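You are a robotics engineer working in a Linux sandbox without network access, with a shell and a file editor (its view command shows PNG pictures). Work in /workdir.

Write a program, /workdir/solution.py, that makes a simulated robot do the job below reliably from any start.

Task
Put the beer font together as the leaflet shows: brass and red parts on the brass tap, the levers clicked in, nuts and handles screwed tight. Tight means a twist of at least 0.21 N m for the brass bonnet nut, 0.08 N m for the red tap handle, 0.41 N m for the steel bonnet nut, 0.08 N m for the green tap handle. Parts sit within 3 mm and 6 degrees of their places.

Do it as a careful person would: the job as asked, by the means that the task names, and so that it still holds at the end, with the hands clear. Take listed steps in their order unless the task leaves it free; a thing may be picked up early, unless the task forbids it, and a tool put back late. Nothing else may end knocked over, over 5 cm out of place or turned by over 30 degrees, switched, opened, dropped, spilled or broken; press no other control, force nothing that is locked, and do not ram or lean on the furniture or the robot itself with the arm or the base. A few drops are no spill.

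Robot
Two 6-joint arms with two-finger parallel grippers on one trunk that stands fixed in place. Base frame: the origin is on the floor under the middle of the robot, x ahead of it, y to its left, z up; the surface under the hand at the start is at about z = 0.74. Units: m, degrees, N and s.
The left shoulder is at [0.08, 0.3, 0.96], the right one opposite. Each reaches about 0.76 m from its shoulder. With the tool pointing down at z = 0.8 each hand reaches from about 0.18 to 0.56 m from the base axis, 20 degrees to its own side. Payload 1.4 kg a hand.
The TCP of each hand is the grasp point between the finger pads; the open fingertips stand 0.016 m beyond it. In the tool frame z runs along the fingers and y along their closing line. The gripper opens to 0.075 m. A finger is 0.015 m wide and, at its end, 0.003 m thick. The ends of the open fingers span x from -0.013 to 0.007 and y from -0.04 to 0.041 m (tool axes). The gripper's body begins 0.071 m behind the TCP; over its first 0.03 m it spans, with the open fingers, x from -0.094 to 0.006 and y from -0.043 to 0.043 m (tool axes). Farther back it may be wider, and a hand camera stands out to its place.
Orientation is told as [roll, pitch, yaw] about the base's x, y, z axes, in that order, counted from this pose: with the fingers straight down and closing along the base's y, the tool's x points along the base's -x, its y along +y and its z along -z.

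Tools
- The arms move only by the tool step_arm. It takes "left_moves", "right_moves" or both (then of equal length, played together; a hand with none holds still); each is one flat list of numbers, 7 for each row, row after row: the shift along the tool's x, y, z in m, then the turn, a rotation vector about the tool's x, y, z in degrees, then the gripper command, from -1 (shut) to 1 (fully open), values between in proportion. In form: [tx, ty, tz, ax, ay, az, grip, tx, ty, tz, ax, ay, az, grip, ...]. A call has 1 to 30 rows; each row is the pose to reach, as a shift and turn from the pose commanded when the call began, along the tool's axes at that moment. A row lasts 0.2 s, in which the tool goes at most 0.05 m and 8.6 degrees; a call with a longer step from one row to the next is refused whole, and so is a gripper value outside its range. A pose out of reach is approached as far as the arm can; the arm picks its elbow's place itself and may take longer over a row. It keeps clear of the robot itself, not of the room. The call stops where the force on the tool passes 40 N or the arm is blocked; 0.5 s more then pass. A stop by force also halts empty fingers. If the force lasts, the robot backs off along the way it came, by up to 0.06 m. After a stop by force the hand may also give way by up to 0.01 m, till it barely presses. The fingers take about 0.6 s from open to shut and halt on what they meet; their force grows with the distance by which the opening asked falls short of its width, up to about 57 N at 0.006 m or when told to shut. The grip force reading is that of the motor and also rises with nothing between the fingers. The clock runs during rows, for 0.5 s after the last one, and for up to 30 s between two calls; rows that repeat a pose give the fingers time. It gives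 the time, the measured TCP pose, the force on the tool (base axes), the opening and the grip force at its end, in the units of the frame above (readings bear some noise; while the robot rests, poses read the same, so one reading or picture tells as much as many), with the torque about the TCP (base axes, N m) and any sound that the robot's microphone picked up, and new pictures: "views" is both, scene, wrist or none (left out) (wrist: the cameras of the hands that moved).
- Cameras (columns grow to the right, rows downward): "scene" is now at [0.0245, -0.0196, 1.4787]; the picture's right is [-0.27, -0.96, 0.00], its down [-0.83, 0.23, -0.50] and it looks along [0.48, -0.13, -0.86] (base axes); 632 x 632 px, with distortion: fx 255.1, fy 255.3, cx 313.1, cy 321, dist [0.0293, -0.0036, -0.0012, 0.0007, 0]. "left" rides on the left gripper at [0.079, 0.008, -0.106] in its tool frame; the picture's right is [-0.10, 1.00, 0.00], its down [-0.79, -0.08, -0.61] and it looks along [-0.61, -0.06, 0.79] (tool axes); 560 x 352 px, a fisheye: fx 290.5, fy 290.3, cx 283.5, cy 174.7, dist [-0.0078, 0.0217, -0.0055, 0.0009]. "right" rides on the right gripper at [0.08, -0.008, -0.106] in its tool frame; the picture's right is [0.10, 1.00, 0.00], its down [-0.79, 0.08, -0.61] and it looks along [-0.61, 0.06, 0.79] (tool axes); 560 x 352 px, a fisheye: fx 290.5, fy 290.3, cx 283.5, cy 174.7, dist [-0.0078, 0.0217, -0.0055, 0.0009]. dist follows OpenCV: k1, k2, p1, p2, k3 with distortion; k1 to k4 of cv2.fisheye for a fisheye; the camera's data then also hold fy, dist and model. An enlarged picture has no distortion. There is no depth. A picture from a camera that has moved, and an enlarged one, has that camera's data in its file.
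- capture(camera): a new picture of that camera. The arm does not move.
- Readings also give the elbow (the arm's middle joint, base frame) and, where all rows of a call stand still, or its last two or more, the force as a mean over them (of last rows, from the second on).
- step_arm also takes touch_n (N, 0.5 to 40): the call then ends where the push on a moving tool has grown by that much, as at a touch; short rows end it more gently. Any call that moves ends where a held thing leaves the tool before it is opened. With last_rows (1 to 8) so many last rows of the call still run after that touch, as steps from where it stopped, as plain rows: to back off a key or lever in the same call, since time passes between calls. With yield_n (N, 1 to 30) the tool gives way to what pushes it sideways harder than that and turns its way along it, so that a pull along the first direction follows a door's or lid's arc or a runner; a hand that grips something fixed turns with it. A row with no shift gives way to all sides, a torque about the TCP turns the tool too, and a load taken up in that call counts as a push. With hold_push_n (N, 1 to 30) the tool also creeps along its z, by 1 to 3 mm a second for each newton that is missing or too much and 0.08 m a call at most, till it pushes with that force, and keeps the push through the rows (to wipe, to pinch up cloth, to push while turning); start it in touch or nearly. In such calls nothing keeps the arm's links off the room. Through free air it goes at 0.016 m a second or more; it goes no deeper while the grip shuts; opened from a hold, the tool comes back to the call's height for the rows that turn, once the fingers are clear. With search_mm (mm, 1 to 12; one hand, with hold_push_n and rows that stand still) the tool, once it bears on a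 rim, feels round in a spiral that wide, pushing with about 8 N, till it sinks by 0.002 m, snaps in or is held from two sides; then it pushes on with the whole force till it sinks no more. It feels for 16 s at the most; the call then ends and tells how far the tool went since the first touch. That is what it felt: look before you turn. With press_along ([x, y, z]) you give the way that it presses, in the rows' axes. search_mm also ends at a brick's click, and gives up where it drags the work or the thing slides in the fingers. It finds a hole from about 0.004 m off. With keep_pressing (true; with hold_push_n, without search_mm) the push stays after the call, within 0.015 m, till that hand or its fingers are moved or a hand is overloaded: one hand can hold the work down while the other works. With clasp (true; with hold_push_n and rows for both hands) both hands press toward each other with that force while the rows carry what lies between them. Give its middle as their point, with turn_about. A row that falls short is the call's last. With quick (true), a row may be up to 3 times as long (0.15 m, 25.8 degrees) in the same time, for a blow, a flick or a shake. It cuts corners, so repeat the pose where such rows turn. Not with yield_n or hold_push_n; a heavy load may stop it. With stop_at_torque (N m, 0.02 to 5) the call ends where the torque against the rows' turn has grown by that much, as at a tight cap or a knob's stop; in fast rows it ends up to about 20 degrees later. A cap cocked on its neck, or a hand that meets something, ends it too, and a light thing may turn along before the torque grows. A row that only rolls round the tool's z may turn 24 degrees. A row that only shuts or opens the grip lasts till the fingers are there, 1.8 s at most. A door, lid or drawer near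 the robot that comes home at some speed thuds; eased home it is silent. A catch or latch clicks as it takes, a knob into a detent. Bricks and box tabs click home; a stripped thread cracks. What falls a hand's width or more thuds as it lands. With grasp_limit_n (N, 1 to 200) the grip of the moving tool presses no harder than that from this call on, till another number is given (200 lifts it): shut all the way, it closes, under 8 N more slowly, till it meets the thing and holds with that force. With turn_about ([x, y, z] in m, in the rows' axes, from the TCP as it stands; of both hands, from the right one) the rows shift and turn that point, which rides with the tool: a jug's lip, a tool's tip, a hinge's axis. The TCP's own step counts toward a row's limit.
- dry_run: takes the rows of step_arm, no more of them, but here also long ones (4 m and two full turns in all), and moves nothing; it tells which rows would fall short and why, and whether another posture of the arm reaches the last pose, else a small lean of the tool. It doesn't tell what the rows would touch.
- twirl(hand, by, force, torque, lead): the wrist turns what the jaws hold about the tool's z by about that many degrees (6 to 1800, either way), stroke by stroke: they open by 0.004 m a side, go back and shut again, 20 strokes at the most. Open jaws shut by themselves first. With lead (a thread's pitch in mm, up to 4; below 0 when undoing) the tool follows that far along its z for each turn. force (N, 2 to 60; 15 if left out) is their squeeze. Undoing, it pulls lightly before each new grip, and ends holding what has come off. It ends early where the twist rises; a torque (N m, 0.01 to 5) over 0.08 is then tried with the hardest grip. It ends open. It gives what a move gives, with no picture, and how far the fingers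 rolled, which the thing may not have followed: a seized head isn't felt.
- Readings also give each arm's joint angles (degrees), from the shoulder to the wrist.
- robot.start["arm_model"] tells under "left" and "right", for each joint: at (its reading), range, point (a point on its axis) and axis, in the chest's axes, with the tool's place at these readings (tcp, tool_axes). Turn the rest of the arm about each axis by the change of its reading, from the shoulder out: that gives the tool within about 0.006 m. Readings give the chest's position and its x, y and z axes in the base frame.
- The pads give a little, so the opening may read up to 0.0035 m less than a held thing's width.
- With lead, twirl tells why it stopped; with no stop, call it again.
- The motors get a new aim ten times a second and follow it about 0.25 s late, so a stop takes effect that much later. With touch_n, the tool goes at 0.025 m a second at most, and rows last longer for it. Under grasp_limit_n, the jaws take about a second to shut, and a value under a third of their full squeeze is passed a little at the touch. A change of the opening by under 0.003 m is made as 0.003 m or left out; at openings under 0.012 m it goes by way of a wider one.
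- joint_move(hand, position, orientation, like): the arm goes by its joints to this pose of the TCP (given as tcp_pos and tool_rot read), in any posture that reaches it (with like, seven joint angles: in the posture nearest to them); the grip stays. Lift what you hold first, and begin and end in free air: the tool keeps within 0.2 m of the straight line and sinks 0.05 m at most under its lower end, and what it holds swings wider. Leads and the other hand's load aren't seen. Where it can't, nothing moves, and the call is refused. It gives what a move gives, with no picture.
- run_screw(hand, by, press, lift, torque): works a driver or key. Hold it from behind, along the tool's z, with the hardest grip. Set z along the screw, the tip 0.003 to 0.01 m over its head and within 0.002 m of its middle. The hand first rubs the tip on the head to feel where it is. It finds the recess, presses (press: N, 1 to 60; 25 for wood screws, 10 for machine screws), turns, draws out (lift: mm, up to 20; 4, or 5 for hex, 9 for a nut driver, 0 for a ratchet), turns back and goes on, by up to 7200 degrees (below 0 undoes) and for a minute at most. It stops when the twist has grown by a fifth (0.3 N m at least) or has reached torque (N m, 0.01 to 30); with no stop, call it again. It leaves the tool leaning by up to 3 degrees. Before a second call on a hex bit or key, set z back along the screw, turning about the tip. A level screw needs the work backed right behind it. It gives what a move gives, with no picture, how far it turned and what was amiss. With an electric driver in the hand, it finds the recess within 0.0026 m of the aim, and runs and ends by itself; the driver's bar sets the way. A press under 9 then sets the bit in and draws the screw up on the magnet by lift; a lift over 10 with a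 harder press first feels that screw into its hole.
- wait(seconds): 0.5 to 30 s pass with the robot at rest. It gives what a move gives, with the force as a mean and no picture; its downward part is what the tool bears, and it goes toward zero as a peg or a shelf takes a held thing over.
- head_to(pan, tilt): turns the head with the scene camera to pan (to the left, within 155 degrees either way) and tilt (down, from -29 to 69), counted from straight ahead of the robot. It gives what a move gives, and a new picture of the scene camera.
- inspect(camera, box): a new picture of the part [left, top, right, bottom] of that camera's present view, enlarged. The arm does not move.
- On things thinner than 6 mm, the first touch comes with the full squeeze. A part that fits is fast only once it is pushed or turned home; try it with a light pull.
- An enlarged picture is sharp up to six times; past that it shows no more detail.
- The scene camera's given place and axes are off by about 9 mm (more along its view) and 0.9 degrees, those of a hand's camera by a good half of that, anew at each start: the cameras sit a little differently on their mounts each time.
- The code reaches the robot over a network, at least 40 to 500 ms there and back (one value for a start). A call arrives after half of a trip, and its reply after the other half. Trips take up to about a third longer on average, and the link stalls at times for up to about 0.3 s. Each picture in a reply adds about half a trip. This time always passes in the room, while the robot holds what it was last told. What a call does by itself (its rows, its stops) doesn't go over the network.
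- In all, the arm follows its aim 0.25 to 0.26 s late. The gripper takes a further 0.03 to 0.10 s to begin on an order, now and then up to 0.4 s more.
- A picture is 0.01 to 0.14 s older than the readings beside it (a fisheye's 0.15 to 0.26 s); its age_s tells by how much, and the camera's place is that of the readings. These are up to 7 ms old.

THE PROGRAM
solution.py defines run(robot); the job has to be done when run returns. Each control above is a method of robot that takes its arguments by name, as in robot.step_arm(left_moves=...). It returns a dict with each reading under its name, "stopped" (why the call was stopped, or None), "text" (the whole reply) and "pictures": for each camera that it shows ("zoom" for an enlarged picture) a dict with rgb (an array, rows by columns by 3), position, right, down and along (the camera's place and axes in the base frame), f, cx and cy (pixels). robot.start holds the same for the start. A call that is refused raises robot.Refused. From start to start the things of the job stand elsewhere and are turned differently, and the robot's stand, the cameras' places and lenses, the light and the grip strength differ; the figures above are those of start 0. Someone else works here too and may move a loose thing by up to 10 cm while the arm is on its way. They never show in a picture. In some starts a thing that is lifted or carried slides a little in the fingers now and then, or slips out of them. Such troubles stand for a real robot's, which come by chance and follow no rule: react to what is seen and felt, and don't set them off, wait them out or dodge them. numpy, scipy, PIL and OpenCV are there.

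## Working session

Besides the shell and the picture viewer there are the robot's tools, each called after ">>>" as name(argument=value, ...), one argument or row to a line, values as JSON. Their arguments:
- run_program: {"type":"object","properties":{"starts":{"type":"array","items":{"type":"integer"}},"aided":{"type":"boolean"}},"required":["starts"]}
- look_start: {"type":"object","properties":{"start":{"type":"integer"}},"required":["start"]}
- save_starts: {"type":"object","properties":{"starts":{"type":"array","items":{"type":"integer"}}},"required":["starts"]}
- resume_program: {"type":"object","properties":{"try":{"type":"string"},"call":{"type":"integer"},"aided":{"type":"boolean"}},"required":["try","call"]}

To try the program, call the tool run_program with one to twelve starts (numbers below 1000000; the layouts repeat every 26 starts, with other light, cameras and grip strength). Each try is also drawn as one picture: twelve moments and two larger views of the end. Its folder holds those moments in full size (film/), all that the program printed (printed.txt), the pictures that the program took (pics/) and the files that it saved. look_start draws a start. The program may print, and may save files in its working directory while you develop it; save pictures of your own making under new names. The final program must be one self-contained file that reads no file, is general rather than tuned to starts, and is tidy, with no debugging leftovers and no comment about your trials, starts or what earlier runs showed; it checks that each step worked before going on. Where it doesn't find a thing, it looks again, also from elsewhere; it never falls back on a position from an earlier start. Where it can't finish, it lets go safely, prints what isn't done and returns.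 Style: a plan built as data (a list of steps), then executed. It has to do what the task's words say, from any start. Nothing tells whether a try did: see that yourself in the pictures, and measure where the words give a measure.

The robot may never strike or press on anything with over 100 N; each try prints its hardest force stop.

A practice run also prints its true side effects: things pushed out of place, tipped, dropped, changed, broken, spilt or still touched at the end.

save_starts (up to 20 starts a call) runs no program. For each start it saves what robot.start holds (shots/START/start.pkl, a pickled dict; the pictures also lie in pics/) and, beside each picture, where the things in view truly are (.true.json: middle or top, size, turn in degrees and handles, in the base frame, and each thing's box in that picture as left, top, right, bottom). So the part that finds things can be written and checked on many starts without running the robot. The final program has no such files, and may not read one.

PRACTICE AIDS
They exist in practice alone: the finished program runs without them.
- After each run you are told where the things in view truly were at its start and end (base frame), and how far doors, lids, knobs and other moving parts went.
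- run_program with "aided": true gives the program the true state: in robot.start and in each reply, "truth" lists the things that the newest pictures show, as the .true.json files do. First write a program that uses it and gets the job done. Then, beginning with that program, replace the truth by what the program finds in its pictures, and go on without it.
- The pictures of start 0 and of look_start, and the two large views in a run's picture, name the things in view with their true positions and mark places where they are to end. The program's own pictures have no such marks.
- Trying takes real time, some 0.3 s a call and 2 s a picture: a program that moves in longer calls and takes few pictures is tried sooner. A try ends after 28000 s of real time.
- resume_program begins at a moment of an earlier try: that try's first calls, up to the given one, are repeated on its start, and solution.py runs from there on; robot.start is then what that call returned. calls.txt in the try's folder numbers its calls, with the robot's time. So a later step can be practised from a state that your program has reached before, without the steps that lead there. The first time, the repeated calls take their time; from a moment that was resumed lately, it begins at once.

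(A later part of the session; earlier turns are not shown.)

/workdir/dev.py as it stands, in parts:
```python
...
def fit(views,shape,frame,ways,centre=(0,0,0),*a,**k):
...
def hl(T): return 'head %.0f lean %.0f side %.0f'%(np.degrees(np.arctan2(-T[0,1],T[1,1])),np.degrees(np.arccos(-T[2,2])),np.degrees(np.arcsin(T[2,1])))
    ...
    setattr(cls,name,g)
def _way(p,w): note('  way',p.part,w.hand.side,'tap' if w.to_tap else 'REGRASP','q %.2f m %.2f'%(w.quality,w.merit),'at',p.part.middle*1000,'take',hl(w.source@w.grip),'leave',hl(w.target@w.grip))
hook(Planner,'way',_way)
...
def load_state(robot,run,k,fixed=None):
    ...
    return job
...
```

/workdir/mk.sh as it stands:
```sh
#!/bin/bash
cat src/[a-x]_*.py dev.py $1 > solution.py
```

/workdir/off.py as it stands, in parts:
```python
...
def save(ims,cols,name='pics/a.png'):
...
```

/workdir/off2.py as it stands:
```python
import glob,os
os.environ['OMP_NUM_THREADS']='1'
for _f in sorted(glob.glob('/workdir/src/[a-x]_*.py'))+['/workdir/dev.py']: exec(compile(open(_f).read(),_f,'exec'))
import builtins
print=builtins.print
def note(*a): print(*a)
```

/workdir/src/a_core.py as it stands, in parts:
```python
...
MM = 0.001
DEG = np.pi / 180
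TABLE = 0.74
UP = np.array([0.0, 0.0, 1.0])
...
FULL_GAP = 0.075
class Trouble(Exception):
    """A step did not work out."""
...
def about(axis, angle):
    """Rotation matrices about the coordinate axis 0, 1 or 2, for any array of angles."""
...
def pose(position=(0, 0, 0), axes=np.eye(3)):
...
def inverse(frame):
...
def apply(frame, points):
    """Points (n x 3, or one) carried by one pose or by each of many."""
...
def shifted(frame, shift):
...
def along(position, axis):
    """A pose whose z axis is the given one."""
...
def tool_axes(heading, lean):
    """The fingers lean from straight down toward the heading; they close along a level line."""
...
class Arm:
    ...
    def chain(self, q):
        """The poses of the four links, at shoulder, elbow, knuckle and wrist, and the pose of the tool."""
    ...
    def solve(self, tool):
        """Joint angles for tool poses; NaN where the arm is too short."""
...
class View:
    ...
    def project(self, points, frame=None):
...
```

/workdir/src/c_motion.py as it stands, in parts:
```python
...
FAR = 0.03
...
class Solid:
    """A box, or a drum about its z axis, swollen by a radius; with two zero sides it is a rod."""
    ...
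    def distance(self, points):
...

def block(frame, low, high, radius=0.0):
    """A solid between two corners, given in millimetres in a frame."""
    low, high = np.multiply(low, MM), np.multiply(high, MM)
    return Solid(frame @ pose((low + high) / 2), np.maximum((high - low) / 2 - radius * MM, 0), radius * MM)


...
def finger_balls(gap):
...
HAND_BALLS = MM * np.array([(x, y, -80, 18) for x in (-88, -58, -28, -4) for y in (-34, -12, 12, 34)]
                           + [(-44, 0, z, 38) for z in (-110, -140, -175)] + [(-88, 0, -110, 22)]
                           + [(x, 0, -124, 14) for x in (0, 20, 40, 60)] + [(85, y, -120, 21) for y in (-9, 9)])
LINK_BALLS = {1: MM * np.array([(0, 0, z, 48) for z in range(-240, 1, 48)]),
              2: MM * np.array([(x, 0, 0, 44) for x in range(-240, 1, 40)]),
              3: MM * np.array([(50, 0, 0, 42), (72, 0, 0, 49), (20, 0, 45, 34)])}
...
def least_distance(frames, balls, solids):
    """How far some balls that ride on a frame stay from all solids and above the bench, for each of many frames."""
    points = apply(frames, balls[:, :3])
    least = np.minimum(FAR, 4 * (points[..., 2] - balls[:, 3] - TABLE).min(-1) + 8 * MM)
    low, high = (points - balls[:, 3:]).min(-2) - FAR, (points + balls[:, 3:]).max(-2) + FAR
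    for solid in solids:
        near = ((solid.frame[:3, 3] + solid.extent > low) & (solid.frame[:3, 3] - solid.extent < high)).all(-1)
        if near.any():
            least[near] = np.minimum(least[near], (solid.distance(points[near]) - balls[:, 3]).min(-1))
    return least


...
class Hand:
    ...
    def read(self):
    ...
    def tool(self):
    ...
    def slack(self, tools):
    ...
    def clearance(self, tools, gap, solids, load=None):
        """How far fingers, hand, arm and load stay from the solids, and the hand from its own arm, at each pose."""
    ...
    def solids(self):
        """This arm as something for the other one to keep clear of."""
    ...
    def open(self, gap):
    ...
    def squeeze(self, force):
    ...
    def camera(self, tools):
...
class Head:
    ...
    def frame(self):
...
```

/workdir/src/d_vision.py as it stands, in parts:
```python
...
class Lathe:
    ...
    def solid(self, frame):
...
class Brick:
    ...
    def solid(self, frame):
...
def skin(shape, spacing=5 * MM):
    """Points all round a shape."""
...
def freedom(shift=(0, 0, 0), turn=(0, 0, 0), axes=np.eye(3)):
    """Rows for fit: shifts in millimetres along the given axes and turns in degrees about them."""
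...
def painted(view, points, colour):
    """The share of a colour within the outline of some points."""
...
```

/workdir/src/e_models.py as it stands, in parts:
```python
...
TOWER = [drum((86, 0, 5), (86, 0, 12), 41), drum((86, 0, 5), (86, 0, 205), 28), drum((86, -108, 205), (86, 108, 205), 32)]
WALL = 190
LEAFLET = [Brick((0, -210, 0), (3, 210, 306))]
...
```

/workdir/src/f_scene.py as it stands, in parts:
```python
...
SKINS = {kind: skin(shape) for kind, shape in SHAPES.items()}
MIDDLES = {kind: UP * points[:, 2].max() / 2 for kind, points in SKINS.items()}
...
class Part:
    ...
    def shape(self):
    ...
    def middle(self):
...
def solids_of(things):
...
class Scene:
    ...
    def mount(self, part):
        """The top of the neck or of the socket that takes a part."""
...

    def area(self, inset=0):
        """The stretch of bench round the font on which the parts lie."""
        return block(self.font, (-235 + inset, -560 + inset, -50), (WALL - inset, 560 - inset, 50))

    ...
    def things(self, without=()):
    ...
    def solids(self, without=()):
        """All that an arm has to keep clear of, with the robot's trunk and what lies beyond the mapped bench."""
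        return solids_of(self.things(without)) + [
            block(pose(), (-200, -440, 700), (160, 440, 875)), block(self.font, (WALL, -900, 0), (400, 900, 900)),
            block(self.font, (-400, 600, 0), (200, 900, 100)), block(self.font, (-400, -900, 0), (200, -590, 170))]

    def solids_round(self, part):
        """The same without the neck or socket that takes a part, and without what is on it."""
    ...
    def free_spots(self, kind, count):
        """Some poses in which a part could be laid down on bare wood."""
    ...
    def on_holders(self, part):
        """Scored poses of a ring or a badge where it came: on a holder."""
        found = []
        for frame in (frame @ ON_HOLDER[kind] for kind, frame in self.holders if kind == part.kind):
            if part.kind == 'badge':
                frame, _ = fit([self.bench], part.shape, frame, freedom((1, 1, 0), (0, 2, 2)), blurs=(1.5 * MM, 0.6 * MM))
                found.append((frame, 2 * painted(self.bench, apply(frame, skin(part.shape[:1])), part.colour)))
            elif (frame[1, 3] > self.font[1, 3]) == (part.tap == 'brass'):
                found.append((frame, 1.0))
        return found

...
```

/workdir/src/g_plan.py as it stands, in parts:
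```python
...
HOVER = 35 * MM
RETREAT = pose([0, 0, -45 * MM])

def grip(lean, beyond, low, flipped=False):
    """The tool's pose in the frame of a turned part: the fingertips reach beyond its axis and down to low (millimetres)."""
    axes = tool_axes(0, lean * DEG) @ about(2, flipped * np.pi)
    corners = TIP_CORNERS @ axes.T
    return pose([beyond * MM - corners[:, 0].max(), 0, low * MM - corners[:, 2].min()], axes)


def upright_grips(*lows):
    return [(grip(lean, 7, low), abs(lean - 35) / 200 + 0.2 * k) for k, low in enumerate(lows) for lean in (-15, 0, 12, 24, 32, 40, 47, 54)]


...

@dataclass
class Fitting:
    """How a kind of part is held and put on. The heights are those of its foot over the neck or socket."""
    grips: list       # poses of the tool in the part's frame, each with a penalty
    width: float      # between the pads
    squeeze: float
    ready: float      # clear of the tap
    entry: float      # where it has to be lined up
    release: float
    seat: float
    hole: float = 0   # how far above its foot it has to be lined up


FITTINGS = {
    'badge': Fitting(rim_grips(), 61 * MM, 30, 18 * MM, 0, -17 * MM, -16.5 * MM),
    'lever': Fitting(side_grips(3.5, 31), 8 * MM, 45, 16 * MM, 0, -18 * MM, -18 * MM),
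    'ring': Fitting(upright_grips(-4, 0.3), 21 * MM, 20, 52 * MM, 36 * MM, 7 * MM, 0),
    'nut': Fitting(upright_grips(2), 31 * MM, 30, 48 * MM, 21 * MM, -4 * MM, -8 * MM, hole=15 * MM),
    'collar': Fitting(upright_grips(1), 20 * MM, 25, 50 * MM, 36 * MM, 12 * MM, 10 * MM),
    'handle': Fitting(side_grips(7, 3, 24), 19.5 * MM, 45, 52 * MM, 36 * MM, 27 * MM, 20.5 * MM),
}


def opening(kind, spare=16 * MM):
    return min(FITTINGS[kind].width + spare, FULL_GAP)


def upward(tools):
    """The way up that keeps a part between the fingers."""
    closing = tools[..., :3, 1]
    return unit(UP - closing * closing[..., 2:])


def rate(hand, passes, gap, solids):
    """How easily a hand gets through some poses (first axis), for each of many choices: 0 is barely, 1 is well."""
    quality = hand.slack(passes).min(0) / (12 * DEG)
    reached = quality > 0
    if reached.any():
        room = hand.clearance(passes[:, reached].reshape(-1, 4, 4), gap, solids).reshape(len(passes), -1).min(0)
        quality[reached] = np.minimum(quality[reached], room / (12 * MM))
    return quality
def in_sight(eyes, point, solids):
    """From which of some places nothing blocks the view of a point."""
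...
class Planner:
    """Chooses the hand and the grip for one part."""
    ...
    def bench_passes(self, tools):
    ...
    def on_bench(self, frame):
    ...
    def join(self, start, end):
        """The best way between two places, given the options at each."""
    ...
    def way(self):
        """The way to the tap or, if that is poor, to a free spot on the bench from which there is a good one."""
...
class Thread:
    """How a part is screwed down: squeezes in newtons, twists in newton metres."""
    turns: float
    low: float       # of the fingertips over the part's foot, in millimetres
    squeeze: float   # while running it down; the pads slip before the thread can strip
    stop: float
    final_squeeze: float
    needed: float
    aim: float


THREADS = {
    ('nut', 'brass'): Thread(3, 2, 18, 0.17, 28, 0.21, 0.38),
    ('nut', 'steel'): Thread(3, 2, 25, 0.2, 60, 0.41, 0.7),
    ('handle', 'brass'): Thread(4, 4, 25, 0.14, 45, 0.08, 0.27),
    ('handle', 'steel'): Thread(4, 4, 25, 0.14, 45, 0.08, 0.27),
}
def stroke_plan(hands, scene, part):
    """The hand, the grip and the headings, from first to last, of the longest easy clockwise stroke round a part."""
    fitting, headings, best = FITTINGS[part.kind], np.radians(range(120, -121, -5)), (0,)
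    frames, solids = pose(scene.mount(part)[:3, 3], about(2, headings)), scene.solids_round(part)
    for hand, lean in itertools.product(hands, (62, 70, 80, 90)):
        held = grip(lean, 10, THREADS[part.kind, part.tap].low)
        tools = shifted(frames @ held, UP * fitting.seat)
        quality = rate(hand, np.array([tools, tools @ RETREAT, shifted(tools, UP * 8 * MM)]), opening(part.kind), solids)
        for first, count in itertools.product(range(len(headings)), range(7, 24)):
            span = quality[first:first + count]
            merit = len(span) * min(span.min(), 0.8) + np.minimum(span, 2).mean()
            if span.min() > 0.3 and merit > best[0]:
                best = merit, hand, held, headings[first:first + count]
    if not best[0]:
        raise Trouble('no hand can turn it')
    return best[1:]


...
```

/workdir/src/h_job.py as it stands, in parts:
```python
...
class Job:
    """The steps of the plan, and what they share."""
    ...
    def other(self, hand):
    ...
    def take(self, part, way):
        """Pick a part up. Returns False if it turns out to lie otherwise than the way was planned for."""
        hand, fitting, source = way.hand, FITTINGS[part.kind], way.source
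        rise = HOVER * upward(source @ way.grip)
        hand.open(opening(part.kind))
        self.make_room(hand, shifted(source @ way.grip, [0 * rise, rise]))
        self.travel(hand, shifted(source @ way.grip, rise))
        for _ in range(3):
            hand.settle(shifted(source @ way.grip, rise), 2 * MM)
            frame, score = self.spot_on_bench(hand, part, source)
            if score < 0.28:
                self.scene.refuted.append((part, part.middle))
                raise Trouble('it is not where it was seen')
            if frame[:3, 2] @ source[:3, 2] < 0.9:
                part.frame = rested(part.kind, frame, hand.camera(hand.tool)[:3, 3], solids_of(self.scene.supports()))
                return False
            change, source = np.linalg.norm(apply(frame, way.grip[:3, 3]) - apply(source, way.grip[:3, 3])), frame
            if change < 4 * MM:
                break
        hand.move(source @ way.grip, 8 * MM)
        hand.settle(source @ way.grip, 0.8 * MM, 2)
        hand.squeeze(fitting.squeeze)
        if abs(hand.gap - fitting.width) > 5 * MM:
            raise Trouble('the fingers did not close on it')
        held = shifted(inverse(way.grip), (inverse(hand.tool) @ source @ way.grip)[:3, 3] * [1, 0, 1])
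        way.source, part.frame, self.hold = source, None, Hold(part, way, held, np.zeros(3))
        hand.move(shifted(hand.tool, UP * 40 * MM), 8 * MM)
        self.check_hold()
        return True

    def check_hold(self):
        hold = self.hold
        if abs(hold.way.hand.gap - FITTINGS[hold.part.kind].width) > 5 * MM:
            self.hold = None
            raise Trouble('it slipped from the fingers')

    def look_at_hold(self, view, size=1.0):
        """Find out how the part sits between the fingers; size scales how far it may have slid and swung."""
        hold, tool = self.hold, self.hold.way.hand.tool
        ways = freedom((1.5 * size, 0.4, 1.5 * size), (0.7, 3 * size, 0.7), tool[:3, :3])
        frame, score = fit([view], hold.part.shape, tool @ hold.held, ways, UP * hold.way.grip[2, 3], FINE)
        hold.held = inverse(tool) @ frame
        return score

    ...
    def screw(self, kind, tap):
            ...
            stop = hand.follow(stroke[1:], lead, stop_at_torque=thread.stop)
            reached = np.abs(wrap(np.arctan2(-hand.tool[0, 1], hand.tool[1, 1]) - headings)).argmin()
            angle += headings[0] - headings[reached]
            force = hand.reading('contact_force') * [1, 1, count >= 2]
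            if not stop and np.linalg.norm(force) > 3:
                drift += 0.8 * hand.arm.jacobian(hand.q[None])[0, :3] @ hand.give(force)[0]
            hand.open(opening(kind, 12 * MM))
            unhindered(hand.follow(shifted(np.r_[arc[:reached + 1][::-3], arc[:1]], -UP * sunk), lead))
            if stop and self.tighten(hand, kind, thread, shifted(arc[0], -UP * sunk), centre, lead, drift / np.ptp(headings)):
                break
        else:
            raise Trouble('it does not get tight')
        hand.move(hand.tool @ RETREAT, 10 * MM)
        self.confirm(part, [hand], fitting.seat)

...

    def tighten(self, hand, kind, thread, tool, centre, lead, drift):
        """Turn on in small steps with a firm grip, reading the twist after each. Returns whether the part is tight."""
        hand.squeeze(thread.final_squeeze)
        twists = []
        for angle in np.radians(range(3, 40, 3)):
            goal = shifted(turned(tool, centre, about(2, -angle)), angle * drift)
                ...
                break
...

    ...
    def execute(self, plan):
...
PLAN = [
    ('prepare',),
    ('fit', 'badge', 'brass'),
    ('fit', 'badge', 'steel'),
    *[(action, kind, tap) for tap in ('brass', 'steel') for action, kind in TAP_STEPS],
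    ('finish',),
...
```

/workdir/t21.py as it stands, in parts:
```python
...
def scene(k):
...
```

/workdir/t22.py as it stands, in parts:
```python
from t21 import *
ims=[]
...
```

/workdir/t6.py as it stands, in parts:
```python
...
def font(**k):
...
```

View /workdir/pics/a.png

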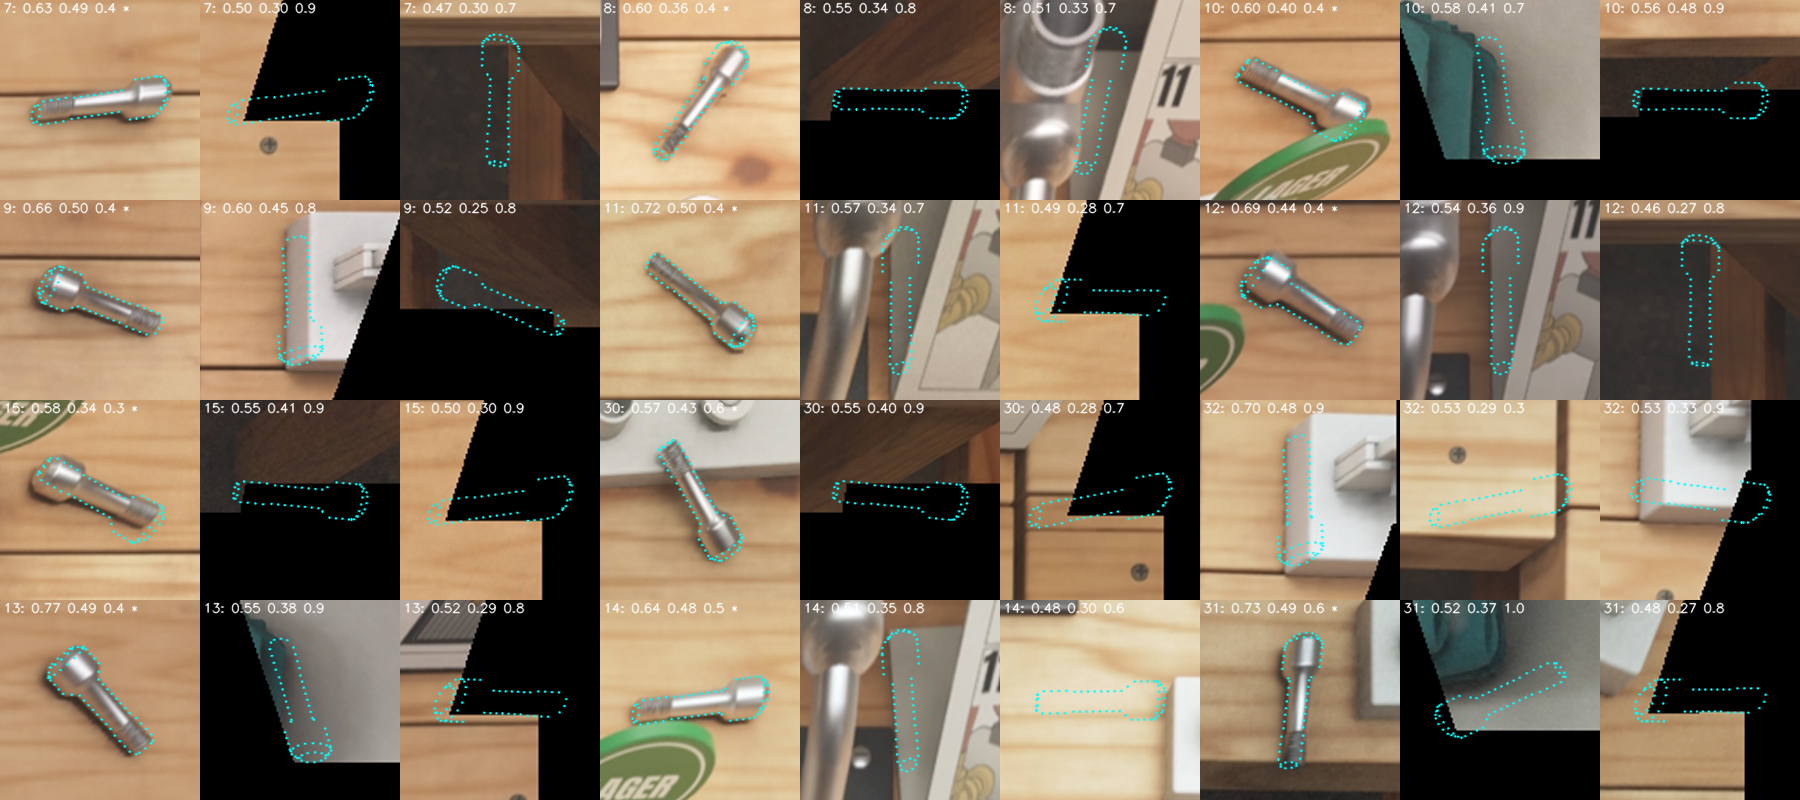

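```bash
cd /workdir; sed -i 's/=_fit(/=off2._fit(/; s/^from t21 import \*/from t21 import *\nimport off2/' t22.py; python t22.py
```

```text
(no output)
```

View /workdir/pics/a.png

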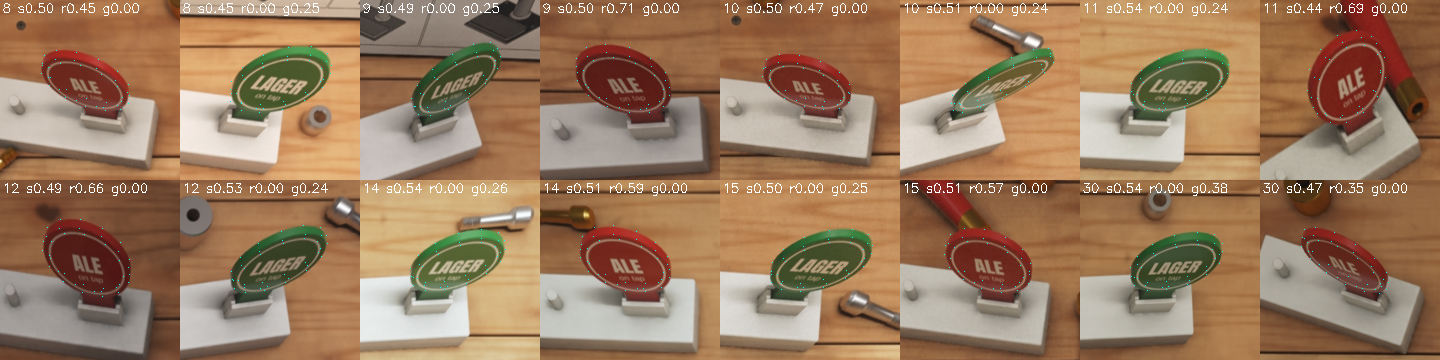

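```bash
cd /workdir; python - <<'E'
def sub(f,a,b):
    s=open(f).read();assert a in s,(f,a[:60]);open(f,'w').write(s.replace(a,b,1))
sub('src/f_scene.py',"""                frame, _ = fit([self.bench], part.shape, frame, freedom((1, 1, 0), (0, 2, 2)), blurs=(1.5 * MM, 0.6 * MM))
                found.append((frame, 2 * painted(self.bench, apply(frame, skin(part.shape[:1])), part.colour)))
""","""                frame, score = fit([self.bench], part.shape, frame, freedom((1, 1, 0), (0, 1, 2)), blurs=(1.5 * MM, 0.6 * MM))
                shares = {colour: painted(self.bench, apply(frame, skin(part.shape[:1])), colour) for colour in ('red', 'green')}
                if shares[part.colour] == max(0.08, *shares.values()):
                    found.append((frame, 0.6 + score))
""")
E
rm pics/scene*.pkl; (python t21.py 7 8 9 10 11 12 > o1.txt 2>&1 & python t21.py 13 14 15 30 31 32 > o2.txt 2>&1; wait); cat o1.txt o2.txt | python -c "
import sys,re,numpy as np
for l in sys.stdin:
    e={k:np.array(v.split(),int) for k,v in re.findall(r'([bs][a-z]{3}) \[([^\]]*)\]',l)};m=np.median(list(e.values()),0)
    print(len(e),{k:(v-m).tolist() for k,v in e.items() if np.abs(v-m).max()>13},'NONE' in l)"
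cat > t23.py <<'E'
from t21 import *
import off2
job=load_state(None,'029_start0',1);lines=[];off2.note=lambda *a:lines.append(' '.join(map(str,a)))
for k in sys.argv[1:]:
    sc=job.scene=scene(int(k));o=[];T=time.time()
    for action,*a in PLAN[1:-1]:
        part=sc.parts[tuple(a)];tag=part.tap[0]+part.kind[:3]
        try:
            if action=='fit':
                w=Planner(job.hands,sc,part).way()
                if not w.to_tap: o.append('%s R%.2f'%(tag,w.quality));part.frame=w.target;w=Planner(job.hands,sc,part).way()
                if w.merit<0.6 or not w.to_tap: o.append('%s %.2f/%.2f'%(tag,w.quality,w.merit))
            else:
                h,g,H=stroke_plan(job.hands,sc,part)
                if np.ptp(H)<100*DEG: o.append('%s screw %d'%(tag,np.ptp(H)/DEG))
        except Trouble as e: o.append('%s FAIL'%tag)
        part.frame,part.fitted=shifted(sc.mount(part),UP*FITTINGS[part.kind].seat),True
    print(k,'%.0fs'%(time.time()-T),' | '.join(o))
E
(python t23.py 7 8 9 10 11 12 > o1.txt 2>&1 & python t23.py 13 14 15 30 31 32 > o2.txt 2>&1; wait); cat o1.txt o2.txt; python t19.py 029_start0 | grep -A1 "brass lever"
```

```text
12 {} False
12 {} False
12 {} False
12 {} False
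12 {'bcol': [7.0, 13.5, -1.0]} False
12 {} False
12 {'bhan': [14.0, 0.0, -3.0]} False
12 {} False
12 {} False
12 {} False
12 {} False
12 {'snut': [-13.5, 1.0, -1.0]} False
7 2s blev R1.00 | bhan R1.00 | shan 0.60/0.44
8 2s blev R0.29 | slev R1.00
9 5s blev FAIL | bhan FAIL
10 3s blev R0.92 | bhan 0.74/0.55 | slev R1.00
11 2s bhan FAIL | shan R0.74
12 2s bhan 0.38/0.43
13 7s bhan R1.00 | slev R1.00 | shan 0.26/0.29
14 2s slev 0.39/0.44 | scol 0.53/0.58
15 2s blev R0.84 | bhan 0.70/0.58
30 3s blev FAIL | slev R0.33
31 3s blev R1.00 | bhan FAIL | slev R0.81 | shan R0.44
32 12s bbad 0.36/0.33 | sbad 0.32/0.29 | bnut FAIL | bcol FAIL | slev R0.06 | snut FAIL | scol FAIL
  way brass lever left REGRASP q 0.32 m 0.26 at [544.1  69.1 745.6] take head -63 lean 37 side 0 leave head 12 lean 38 side 0
  way brass lever left tap q 1.00 m 1.16 at [429.8 313.2 746.4] take head 12 lean 4 side 0 leave head -70 lean 90 side 0
  way brass tap's ring left tap q 0.86 m 0.79 at [331.1 188.3 767.5] take head -110 lean 40 side 0 leave head -30 lean 40 side 0
```

```bash
cd /workdir; cat > t24.py <<'E'
from t21 import *
import off2
job=load_state(None,'029_start0',1);ims=[]
np.set_printoptions(precision=2,suppress=True,linewidth=200)
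for spec in sys.argv[1:]:
    k,kind,tap=spec.split(',');sc=job.scene=scene(int(k));part=sc.parts[kind,tap]
    for action,*a in PLAN[1:PLAN.index(('fit',kind,tap))]: p=sc.parts[tuple(a)];p.frame,p.fitted=shifted(sc.mount(p),UP*FITTINGS[p.kind].seat),True
    P=Planner(job.hands,sc,part);F,Q=P.on_bench(part.frame)
    print(spec,'rel font',(part.middle-sc.font[:3,3])*1000,'abs',part.middle[:2],'axis',part.frame[:3,2],'bench',Q.max(1),'tap',P.at_tap[1].max(1))
    for h,f,q in zip(job.hands,F,Q):
        g=q.argmax();t=P.bench_passes(f[g]@P.grips[g])
        if q[g]>-1.5:
            d=[h.clearance(t,opening(part.kind),[x]).min() for x in P.solids];j=np.argmin(d);links=h.arm.chain(h.arm.solve(t))[0]
            r=[least_distance(*x,P.solids).min() for x in((t,finger_balls(opening(kind))),(t,HAND_BALLS),(links[2],LINK_BALLS[2]),(links[3],LINK_BALLS[3]))]
            print('    ',h.side,g,hl(t[0]),'slack %.0f'%(h.slack(t).min()/DEG),'riders',np.array(r)*1000,'solid',np.round((P.solids[j].frame[:3,3]-sc.font[:3,3])*1000),np.round(P.solids[j].half*1000))
    c=sc.bench.project(part.middle).astype(int);im=np.pad(sc.bench.rgb,((150,150),(150,150),(0,0)))[c[1]:c[1]+300,c[0]:c[0]+300].copy()
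    for u in sc.bench.project(apply(part.frame,SKINS[kind]))-c+150: cv2.circle(im,tuple(int(x) for x in u),0,(0,255,255),-1)
    cv2.putText(im,spec,(2,12),0,0.45,(255,255,255),1);ims.append(im)
ims+=[0*ims[0]]*(-len(ims)%5)
Image.fromarray(np.concatenate([np.concatenate(ims[i:i+5],1) for i in range(0,len(ims),5)])).save('pics/a.png')
E
python t24.py 9,lever,brass 9,handle,brass 11,handle,brass 30,lever,brass 31,handle,brass 32,lever,steel 8,lever,brass 13,handle,steel 30,lever,steel 32,nut,brass
```

```text
9,lever,brass rel font [-124.85   21.52    0.91] abs [0.36 0.08] axis [-0.48 -0.87 -0.07] bench [-0.02 -0.45] tap [2.5 2.5]
     left 1 head 62 lean 47 side 10 slack -0 riders [-6.1  12.55 30.   30.  ] solid [-164.   -0.    7.] [14. 14. 40.]
     right 0 head -130 lean 78 side 70 slack -5 riders [-209.22 -191.58  -59.06  -37.73] solid [86. -1.  8.] [41. 41.  4.]
9,handle,brass rel font [-88.78 150.46   7.07] abs [0.4  0.21] axis [-0.97  0.24  0.04] bench [ 0.09 -0.09] tap [2.5 2.5]
     left 15 head -14 lean 40 side -0 slack 31 riders [ 1.04 30.   30.   30.  ] solid [11. -0.  2.] [115. 125.   2.]
     right 15 head -15 lean 44 side 20 slack 32 riders [-1.05 16.81 30.   30.  ] solid [86. -1.  8.] [41. 41.  4.]
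11,handle,brass rel font [126.21 213.05   7.92] abs [0.67 0.13] axis [0.86 0.51 0.03] bench [-0.03 -0.04] tap [2.5 2.5]
     left 27 head -151 lean 57 side 40 slack -0 riders [-164.78  -96.66   30.     30.  ] solid [86. -0.  8.] [41. 41.  4.]
     right 27 head -140 lean 84 side -80 slack -0 riders [-188.9  -164.01  -33.98  -47.38] solid [86. -0.  8.] [41. 41.  4.]
30,lever,brass rel font [-105.69  110.95    9.31] abs [0.38 0.11] axis [ 0.61  0.79 -0.07] bench [-0.14 -0.01] tap [2.5 2.5]
     left 1 head -128 lean 46 side -0 slack -2 riders [-3.07  3.47 30.   30.  ] solid [-41.   0.  14.] [ 54. 112.   9.]
     right 13 head -106 lean 80 side 79 slack -0 riders [-139.92 -133.03  -51.95  -31.77] solid [86. -1.  8.] [41. 41.  4.]
31,handle,brass rel font [ 57.41 138.78  14.89] abs [ 0.64 -0.01] axis [-0.26 -0.96  0.09] bench [-0.04 -0.  ] tap [2.5 2.5]
     left 10 head 48 lean 101 side 79 slack -1 riders [-219.36 -244.85 -323.77 -181.08] solid [86. -1.  8.] [41. 41.  4.]
     right 16 head -101 lean 44 side 40 slack -0 riders [-10.85 -15.85  11.85 -30.84] solid [ 16.  62. 205.] [14. 14. 41.]
32,lever,steel rel font [-148.34 -352.3    17.9 ] abs [ 0.48 -0.34] axis [-0.75 -0.66 -0.03] bench [-0.91  0.06] tap [2.5 2.5]
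     left 8 head -143 lean 70 side 70 slack 4 riders [-10.91  12.72  30.    30.  ] solid [86. -3.  8.] [41. 41.  4.]
     right 9 head 41 lean 12 side 0 slack 15 riders [ 0.67 30.   30.   30.  ] solid [-164. -350.   19.] [4. 4. 5.]
8,lever,brass rel font [-96.77 402.61   8.28] abs [0.4  0.31] axis [ 0.66 -0.75 -0.07] bench [ 0.29 -1.66] tap [2.5 2.5]
     left 12 head -49 lean 38 side 0 slack 41 riders [ 3.5 30.  30.  30. ] solid [-58. 335.  10.] [25. 65.  8.]
13,handle,steel rel font [-125.55  -75.26   12.61] abs [ 0.34 -0.17] axis [0.   1.   0.05] bench [0.28 0.34] tap [2.5 2.5]
     left 1 head -90 lean 39 side -0 slack 46 riders [ 3.39 21.38 30.   14.06] solid [11.  0.  2.] [115. 125.   2.]
     right 18 head 89 lean 15 side -10 slack 51 riders [ 4.11 30.   30.    7.13] solid [11.  0.  2.] [115. 125.   2.]
30,lever,steel rel font [-154.55 -230.38   16.61] abs [ 0.33 -0.23] axis [0.76 0.59 0.28] bench [0.33 0.07] tap [2.5 2.5]
     left 1 head -151 lean 37 side 29 slack 26 riders [ 3.95 28.91 30.   30.  ] solid [-116. -243.   11.] [25. 78.  8.]
     right 6 head 35 lean 19 side -10 slack 34 riders [ 0.87 30.   30.   30.  ] solid [-116. -243.   11.] [25. 78.  8.]
32,nut,brass rel font [-147.8    60.55    6.75] abs [0.48 0.08] axis [0. 0. 1.] bench [1.05 1.05] tap [1.93 0.  ]
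     left 0 head -140 lean 15 side 0 slack 17 riders [12.6 30.  30.  30. ] solid [86. -3.  8.] [41. 41.  4.]
     right 3 head -0 lean 24 side 0 slack 18 riders [12.6 30.  30.  30. ] solid [86. -3.  8.] [41. 41.  4.]
```

View /workdir/pics/a.png

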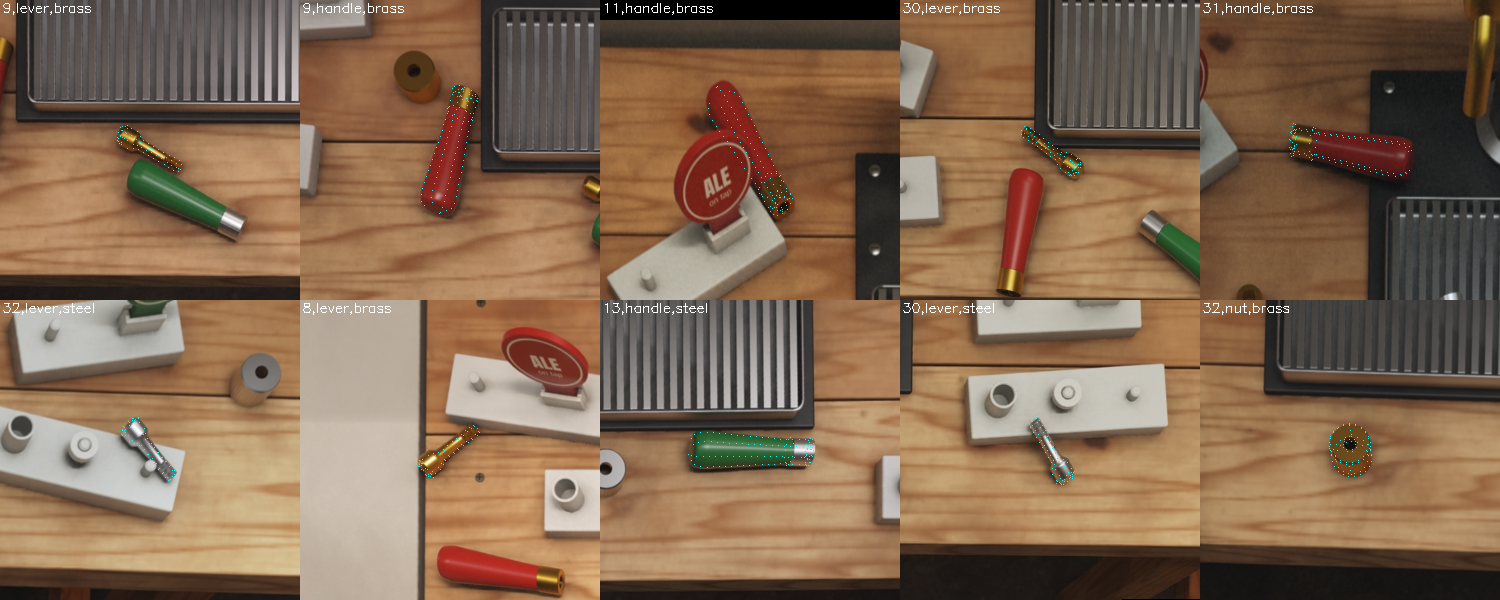

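```bash
cd /workdir; python - <<'E'
def sub(f,a,b):
    s=open(f).read();assert a in s,(f,a[:60]);open(f,'w').write(s.replace(a,b,1))
def between(f,a,b,new):
    s=open(f).read();i=s.index(a);j=s.index(b,i);open(f,'w').write(s[:i]+new+s[j:])
f='src/c_motion.py'
sub(f,'''

def block(frame''','''
    def room(self, points, radii):
        return self.distance(points) - radii


class Top(Solid):
    """A table. Its height is well known and a touch does no harm, so less room to it will do."""

    def room(self, points, radii):
        return 4 * super().room(points, radii) + 8 * MM


def block(frame''')
sub(f,"def block(frame, low, high, radius=0.0):","def block(frame, low, high, radius=0.0, kind=Solid):")
sub(f,"    return Solid(frame @ pose((low + high) / 2), np.maximum","    return kind(frame @ pose((low + high) / 2), np.maximum")
sub(f,"stay from all solids and above the bench, for each","stay from all solids, for each")
sub(f,"least = np.minimum(FAR, 4 * (points[..., 2] - balls[:, 3] - TABLE).min(-1) + 8 * MM)","least = np.full(points.shape[:-2], FAR)")
sub(f,"(solid.distance(points[near]) - balls[:, 3]).min(-1))","solid.room(points[near], balls[:, 3]).min(-1))")
f='src/f_scene.py'
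sub(f,'''        return solids_of(self.things(without)) + [
''','''        level = pose([*self.font[:2, 3], TABLE], self.font[:3, :3])
        tops = [((FRONT, -900, -80), (400, 900, 0)), ((-900, 360, -80), (400, 900, 0)), ((-900, -900, -80), (400, -480, 0))]
        return solids_of(self.things(without)) + [block(level, *corners, kind=Top) for corners in tops] + [
''')
sub(f,"block(self.font, (-235 + inset, -560 + inset, -50), (WALL - inset, 560 - inset, 50))","block(self.font, (FRONT - 10, -560, -50), (WALL, 560, 50))")
sub(f,"def area(self, inset=0)","def area(self)")
sub('src/e_models.py',"WALL = 190","FRONT, WALL = -225, 190")
f='src/g_plan.py'
between(f,"def upright_grips","@dataclass\nclass Fitting",'''@dataclass
class Grip:
    tool: np.ndarray  # in the part's frame
    width: float
    penalty: float
    for_tap: bool     # the others serve to bring a part to a better place on the bench

    @property
    def opening(self):
        return min(self.width + 11 * MM, FULL_GAP)


def upright_grips(width, *lows):
    return [Grip(straddle(lean, 7, low), width * MM, abs(lean - 35) / 200 + 0.2 * k, lean >= 0)
            for k, low in enumerate(lows) for lean in (-15, 0, 12, 24, 32, 40, 47, 53, 60, 68)]


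def side_grips(beyond, stations):
    """Grips across a long part; a station is the fingers' low, the width there, a penalty, and whether it suits the tap."""
    return [Grip(straddle(lean, beyond * depth, low, flipped), width * MM, abs(lean - 90) / 150 + penalty + 0.5 * (1 - depth), for_tap and not flipped)
            for low, width, penalty, for_tap in stations for lean in range(48, 133, 14) for flipped in (False, True) for depth in (1, 0.55)]


def rim_grips(width):
    choices = [(lean, roll, about(0, roll * DEG) @ tool_axes(0, lean * DEG)) for lean in range(20, 91, 10) for roll in range(-45, 46, 15)]
    return [Grip(pose(UP * 52 * MM - axes @ UP * 5 * MM, axes), width * MM, abs(roll) / 300 + abs(lean - 50) / 600, True) for lean, roll, axes in choices]


''')
sub(f,"def grip(lean,","def straddle(lean,")
sub(f,"held = grip(lean, 10","held = straddle(lean, 10")
between(f,"    grips: list ","def upward",'''    grips: list
    squeeze: float
    ready: float     # clear of the tap
    entry: float     # where it has to be lined up
    release: float
    seat: float
    hole: float = 0  # how far above its foot it has to be lined up


LEVER_STATIONS = [(31, 8, 0, True), (41, 8.5, 0.15, True), (19, 8, 0.1, False), (2, 14.5, 0.1, False)]
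HANDLE_STATIONS = [(3, 19.5, 0, True), (24, 21, 0.2, True), (46, 24, 0.3, True), (70, 27, 0.2, False)]
FITTINGS = {
    'badge': Fitting(rim_grips(61), 30, 18 * MM, 0, -17 * MM, -16.5 * MM),
    'lever': Fitting(side_grips(3.5, LEVER_STATIONS), 45, 16 * MM, 0, -18 * MM, -18 * MM),
    'ring': Fitting(upright_grips(21, -4, 0.3), 20, 52 * MM, 36 * MM, 7 * MM, 0),
    'nut': Fitting(upright_grips(31, 2, 7), 30, 48 * MM, 21 * MM, -4 * MM, -8 * MM, hole=15 * MM),
    'collar': Fitting(upright_grips(20, 1), 25, 50 * MM, 36 * MM, 12 * MM, 10 * MM),
    'handle': Fitting(side_grips(7, HANDLE_STATIONS), 45, 52 * MM, 36 * MM, 27 * MM, 20.5 * MM),
}


''')
between(f,"@dataclass\nclass Way","SIGHT = ",'''@dataclass
class Option:
    """A hand and a grip for a part whose frame is spun about its axis to suit them."""
    hand: Hand
    grip: Grip
    frame: np.ndarray
    quality: float


@dataclass
class Way:
    """A hand takes a part from source to target with one grip."""
    hand: Hand
    grip: Grip
    source: np.ndarray
    target: np.ndarray
    merit: float
    to_tap: bool = True


def best_way(starts, ends):
    ways = [Way(a.hand, a.grip, a.frame, b.frame, min(a.quality, b.quality, 1) * (1 - a.grip.penalty + 0.05 * (min(a.quality, 2) + min(b.quality, 2))))
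            for a in starts for b in ends if a.hand is b.hand and a.grip is b.grip]
    return max(ways, key=lambda way: way.merit, default=Way(None, None, None, None, 0))


class Planner:
    """Chooses the hand and the grip for one part."""

    def __init__(self, hands, scene, part):
        self.hands, self.scene, self.part, self.fitting = hands, scene, part, FITTINGS[part.kind]
        self.spins = pose(axes=about(2, np.radians([0] if part.kind == 'badge' else range(0, 360, 10))))
        self.solids = scene.solids([part])

    def bench_passes(self, tools):
        return np.array([shifted(tools, share * HOVER * upward(tools)) for share in (0, 0.5, 1)])

    def tap_passes(self, tools):
        released = shifted(tools, UP * self.fitting.release)
        return np.array([released, released @ RETREAT, shifted(tools, UP * self.fitting.ready)])

    def options(self, frame, choices, passes, solids, rise=0.0):
        """Those of some pairs of a hand and a grip that can be used on the part in a pose, each with its best spin."""
        frames = (frame if self.part.kind == 'badge' else along(frame[:3, 3], frame[:3, 2])) @ self.spins
        found = []
        for hand, grip in choices:
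            tools = frames @ grip.tool
            usable = np.flatnonzero((abs(tools[:, 2, 1]) < 0.75) & (tools[:, 2, 2] < 0.5) & (hand.slack(tools) > 0))
            if len(usable):
                way = passes(tools[usable])
                quality = rate(hand, way, grip.opening, solids)
                quality *= np.where(in_sight(hand.camera(way[-1])[:, :3, 3], apply(frame, MIDDLES[self.part.kind]) + UP * rise, solids), 1, 0.4)
                best = np.argmax(np.minimum(quality, 1.5) * (1 - 0.8 * abs(tools[usable, 2, 1])) + 0.02 * quality)
                found.append(Option(hand, grip, frames[usable[best]], quality[best]))
        return [option for option in found if option.quality > 0]

    def on_bench(self, frame, choices, solids=None):
        return self.options(frame, choices, self.bench_passes, solids or self.solids)

    def way(self):
        """The way to the tap or, if that is poor, to a free spot on the bench from which there is a good one."""
        part, scene = self.part, self.scene
        choices = list(itertools.product(self.hands, self.fitting.grips))
        at_tap = self.options(scene.mount(part), [choice for choice in choices if choice[1].for_tap], self.tap_passes, scene.solids_round(part), self.fitting.ready)
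        here = self.on_bench(part.frame, choices)
        if max((option.quality for option in here), default=0) < 0.1:
            here = self.on_bench(part.frame, choices, scene.solids([other for other in scene.parts.values() if not other.fitted])) or here
        best = best_way(here, at_tap)
        if best.merit < 0.45:
            best = self.detour(*map(leading, (here, at_tap)), best)
        if best.hand is None:
            raise Trouble('no hand can take it')
        return best

    def detour(self, here, at_tap, best):
        bar = 1.4 * best.merit
        for frame in self.scene.free_spots(self.part.kind, 80) if here else ():
            second = best_way(self.on_bench(frame, [(option.hand, option.grip) for option in at_tap]), at_tap)
            first = best_way(here, self.on_bench(frame, [(option.hand, option.grip) for option in here] * (second.merit > bar)))
            merit = min(first.merit, second.merit) * (0.7 + 0.3 * min(second.merit, 1))
            if merit > bar and second.merit > 0.45:
                best, bar, first.to_tap = first, merit, False
            if bar > 0.8 * best_way(here, here).merit and not best.to_tap:
                break
        return best


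def leading(options, count=4):
    """The best few options of each hand."""
    ranked = sorted(options, key=lambda option: -min(option.quality, 1) * (1 - option.grip.penalty))
    return [option for k, option in enumerate(ranked) if sum(other.hand is option.hand for other in ranked[:k]) < count]


''')
sub(f,"    low: float       # of the fingertips","    width: float\n    low: float       # of the fingertips")
sub(f,"Thread(3, 2, 18","Thread(3, 31 * MM, 2, 18");sub(f,"Thread(3, 2, 25","Thread(3, 31 * MM, 2, 25");sub(f,"Thread(4, 4,","Thread(4, 19.5 * MM, 4,");sub(f,"Thread(4, 4,","Thread(4, 19.5 * MM, 4,")
sub(f,"    fitting, headings, best = FITTINGS[part.kind], np.radians","    fitting, thread = FITTINGS[part.kind], THREADS[part.kind, part.tap]\n    headings, best = np.radians")
sub(f,"THREADS[part.kind, part.tap].low","thread.low");sub(f,"opening(part.kind), solids)\n        for first","thread.width + 16 * MM, solids)\n        for first")
f='src/h_job.py';s=open(f).read()
s=s.replace("source @ way.grip","source @ grip.tool").replace("hand, fitting, source = way.hand, FITTINGS[part.kind], way.source","hand, grip, source = way.hand, way.grip, way.source")
s=s.replace("way.grip[:3, 3]","grip.tool[:3, 3]").replace("hand.squeeze(fitting.squeeze)\n        if abs(hand.gap - fitting.width)","hand.squeeze(FITTINGS[part.kind].squeeze)\n        if abs(hand.gap - grip.width)")
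s=s.replace("inverse(way.grip)","inverse(grip.tool)").replace("hand.open(opening(part.kind))\n        self.make_room","hand.open(grip.opening)\n        self.make_room")
s=s.replace("FITTINGS[hold.part.kind].width","hold.way.grip.width").replace("hold.way.grip[2, 3]","hold.way.grip.tool[2, 3]")
s=s.replace("hand.open(opening(part.kind))\n        part.frame, self.hold = frame","hand.open(hold.way.grip.opening)\n        part.frame, self.hold = frame")
s=s.replace("hand.open(opening(part.kind))","hand.open(hold.way.grip.width + 16 * MM)").replace("opening(kind, ","thread.width + (").replace("abs(hand.gap - fitting.width)","abs(hand.gap - thread.width)")
import re
s=re.sub(r"thread.width \+ \((\d+ \* MM)\)",r"thread.width + \1",s).replace("self.tighten(hand, kind, thread","self.tighten(hand, thread").replace("def tighten(self, hand, kind, thread","def tighten(self, hand, thread")
open(f,'w').write(s)
sub('dev.py',"'q %.2f m %.2f'%(w.quality,w.merit)","'m %.2f'%w.merit,'w %.0f'%(w.grip.width*1000)");sub('dev.py',"hl(w.source@w.grip)","hl(w.source@w.grip.tool)");sub('dev.py',"hl(w.target@w.grip)","hl(w.target@w.grip.tool)")
sub('t23.py',"(tag,w.quality))","(tag,w.merit))");sub('t23.py',"'%s %.2f/%.2f'%(tag,w.quality,w.merit)","'%s %.2f%s'%(tag,w.merit,'' if w.to_tap else 'RR')")
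E
grep -n "opening(" src/*.py; (python t23.py 7 8 9 10 11 12 > o1.txt 2>&1 & python t23.py 13 14 15 30 31 32 > o2.txt 2>&1; wait); cat o1.txt o2.txt
```

```text
src/g_plan.py:25:    def opening(self):
Traceback (most recent call last):
  File "/workdir/t23.py", line 10, in <module>
    w=Planner(job.hands,sc,part).way()
  File "/workdir/dev.py", line 49, in g
    r=f(self,*a,**k);after(self,r,*a,**k);return r
  File "/workdir/src/g_plan.py", line 160, in way
    best = self.detour(*map(leading, (here, at_tap)), best)
  File "/workdir/src/g_plan.py", line 169, in detour
    first = best_way(here, self.on_bench(frame, [(option.hand, option.grip) for option in here] * (second.merit > bar)))
                                                ~~~~~~~~~~~~~~~~~~~~~~~~~~~~~~~~~~~~~~~~~~~~~~~~^~~~~~~~~~~~~~~~~~~~~~
TypeError: can't multiply sequence by non-int of type 'numpy.bool'
Traceback (most recent call last):
  File "/workdir/t23.py", line 10, in <module>
    w=Planner(job.hands,sc,part).way()
  File "/workdir/dev.py", line 49, in g
    r=f(self,*a,**k);after(self,r,*a,**k);return r
  File "/workdir/src/g_plan.py", line 160, in way
    best = self.detour(*map(leading, (here, at_tap)), best)
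  File "/workdir/src/g_plan.py", line 169, in detour
    first = best_way(here, self.on_bench(frame, [(option.hand, option.grip) for option in here] * (second.merit > bar)))
                                                ~~~~~~~~~~~~~~~~~~~~~~~~~~~~~~~~~~~~~~~~~~~~~~~~^~~~~~~~~~~~~~~~~~~~~~
TypeError: can't multiply sequence by non-int of type 'numpy.bool'
```

```bash
cd /workdir; python - <<'E'
def sub(f,a,b):
    s=open(f).read();assert a in s,(f,a[:60]);open(f,'w').write(s.replace(a,b,1))
sub('src/g_plan.py',"""            first = best_way(here, self.on_bench(frame, [(option.hand, option.grip) for option in here] * (second.merit > bar)))
            merit = min(first.merit, second.merit) * (0.7 + 0.3 * min(second.merit, 1))
            if merit > bar and second.merit > 0.45:
""","""            if second.merit < max(bar, 0.45):
                continue
            first = best_way(here, self.on_bench(frame, [(option.hand, option.grip) for option in here]))
            merit = min(first.merit, second.merit) * (0.7 + 0.3 * min(second.merit, 1))
            if merit > bar:
""")
E
cat > ed.py <<'E'
def sub(f,a,b):
    s=open(f).read();assert a in s,(f,a[:60]);open(f,'w').write(s.replace(a,b,1))
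def between(f,a,b,new):
    s=open(f).read();i=s.index(a);j=s.index(b,i);open(f,'w').write(s[:i]+new+s[j:])
A,B,C,D,E,F,G,H=['/workdir/src/'+n+'.py' for n in('a_core','b_calib','c_motion','d_vision','e_models','f_scene','g_plan','h_job')]
E
(python t23.py 7 8 9 10 11 12 > o1.txt 2>&1 & python t23.py 13 14 15 30 31 32 > o2.txt 2>&1; wait); cat o1.txt o2.txt
```

```text
7 8s blev R1.03 | bhan R0.96
8 9s blev R0.82 | slev R1.11
9 10s blev R0.12 | bhan R0.87
10 9s blev R0.85 | slev R0.84
11 7s bhan R0.45 | shan 0.55
12 6s 
13 7s bhan R0.99
14 7s scol 0.56
15 7s blev R0.95
30 10s blev R0.27 | slev R0.76
31 8s blev R1.07 | bhan 0.51 | slev R0.96 | shan R0.99
32 6s bbad 0.33 | sbad 0.29 | bcol R0.80 | slev R0.45
```

```bash
cd /workdir; cat > e10.py <<'E'
def main(robot):
    global ATTEMPTS
    ATTEMPTS=1;Job.recover=lambda s:None
    load_state(robot,'029_start0',1).execute(PLAN[1:])
E
./mk.sh e10.py
```

```text
(no output)
```

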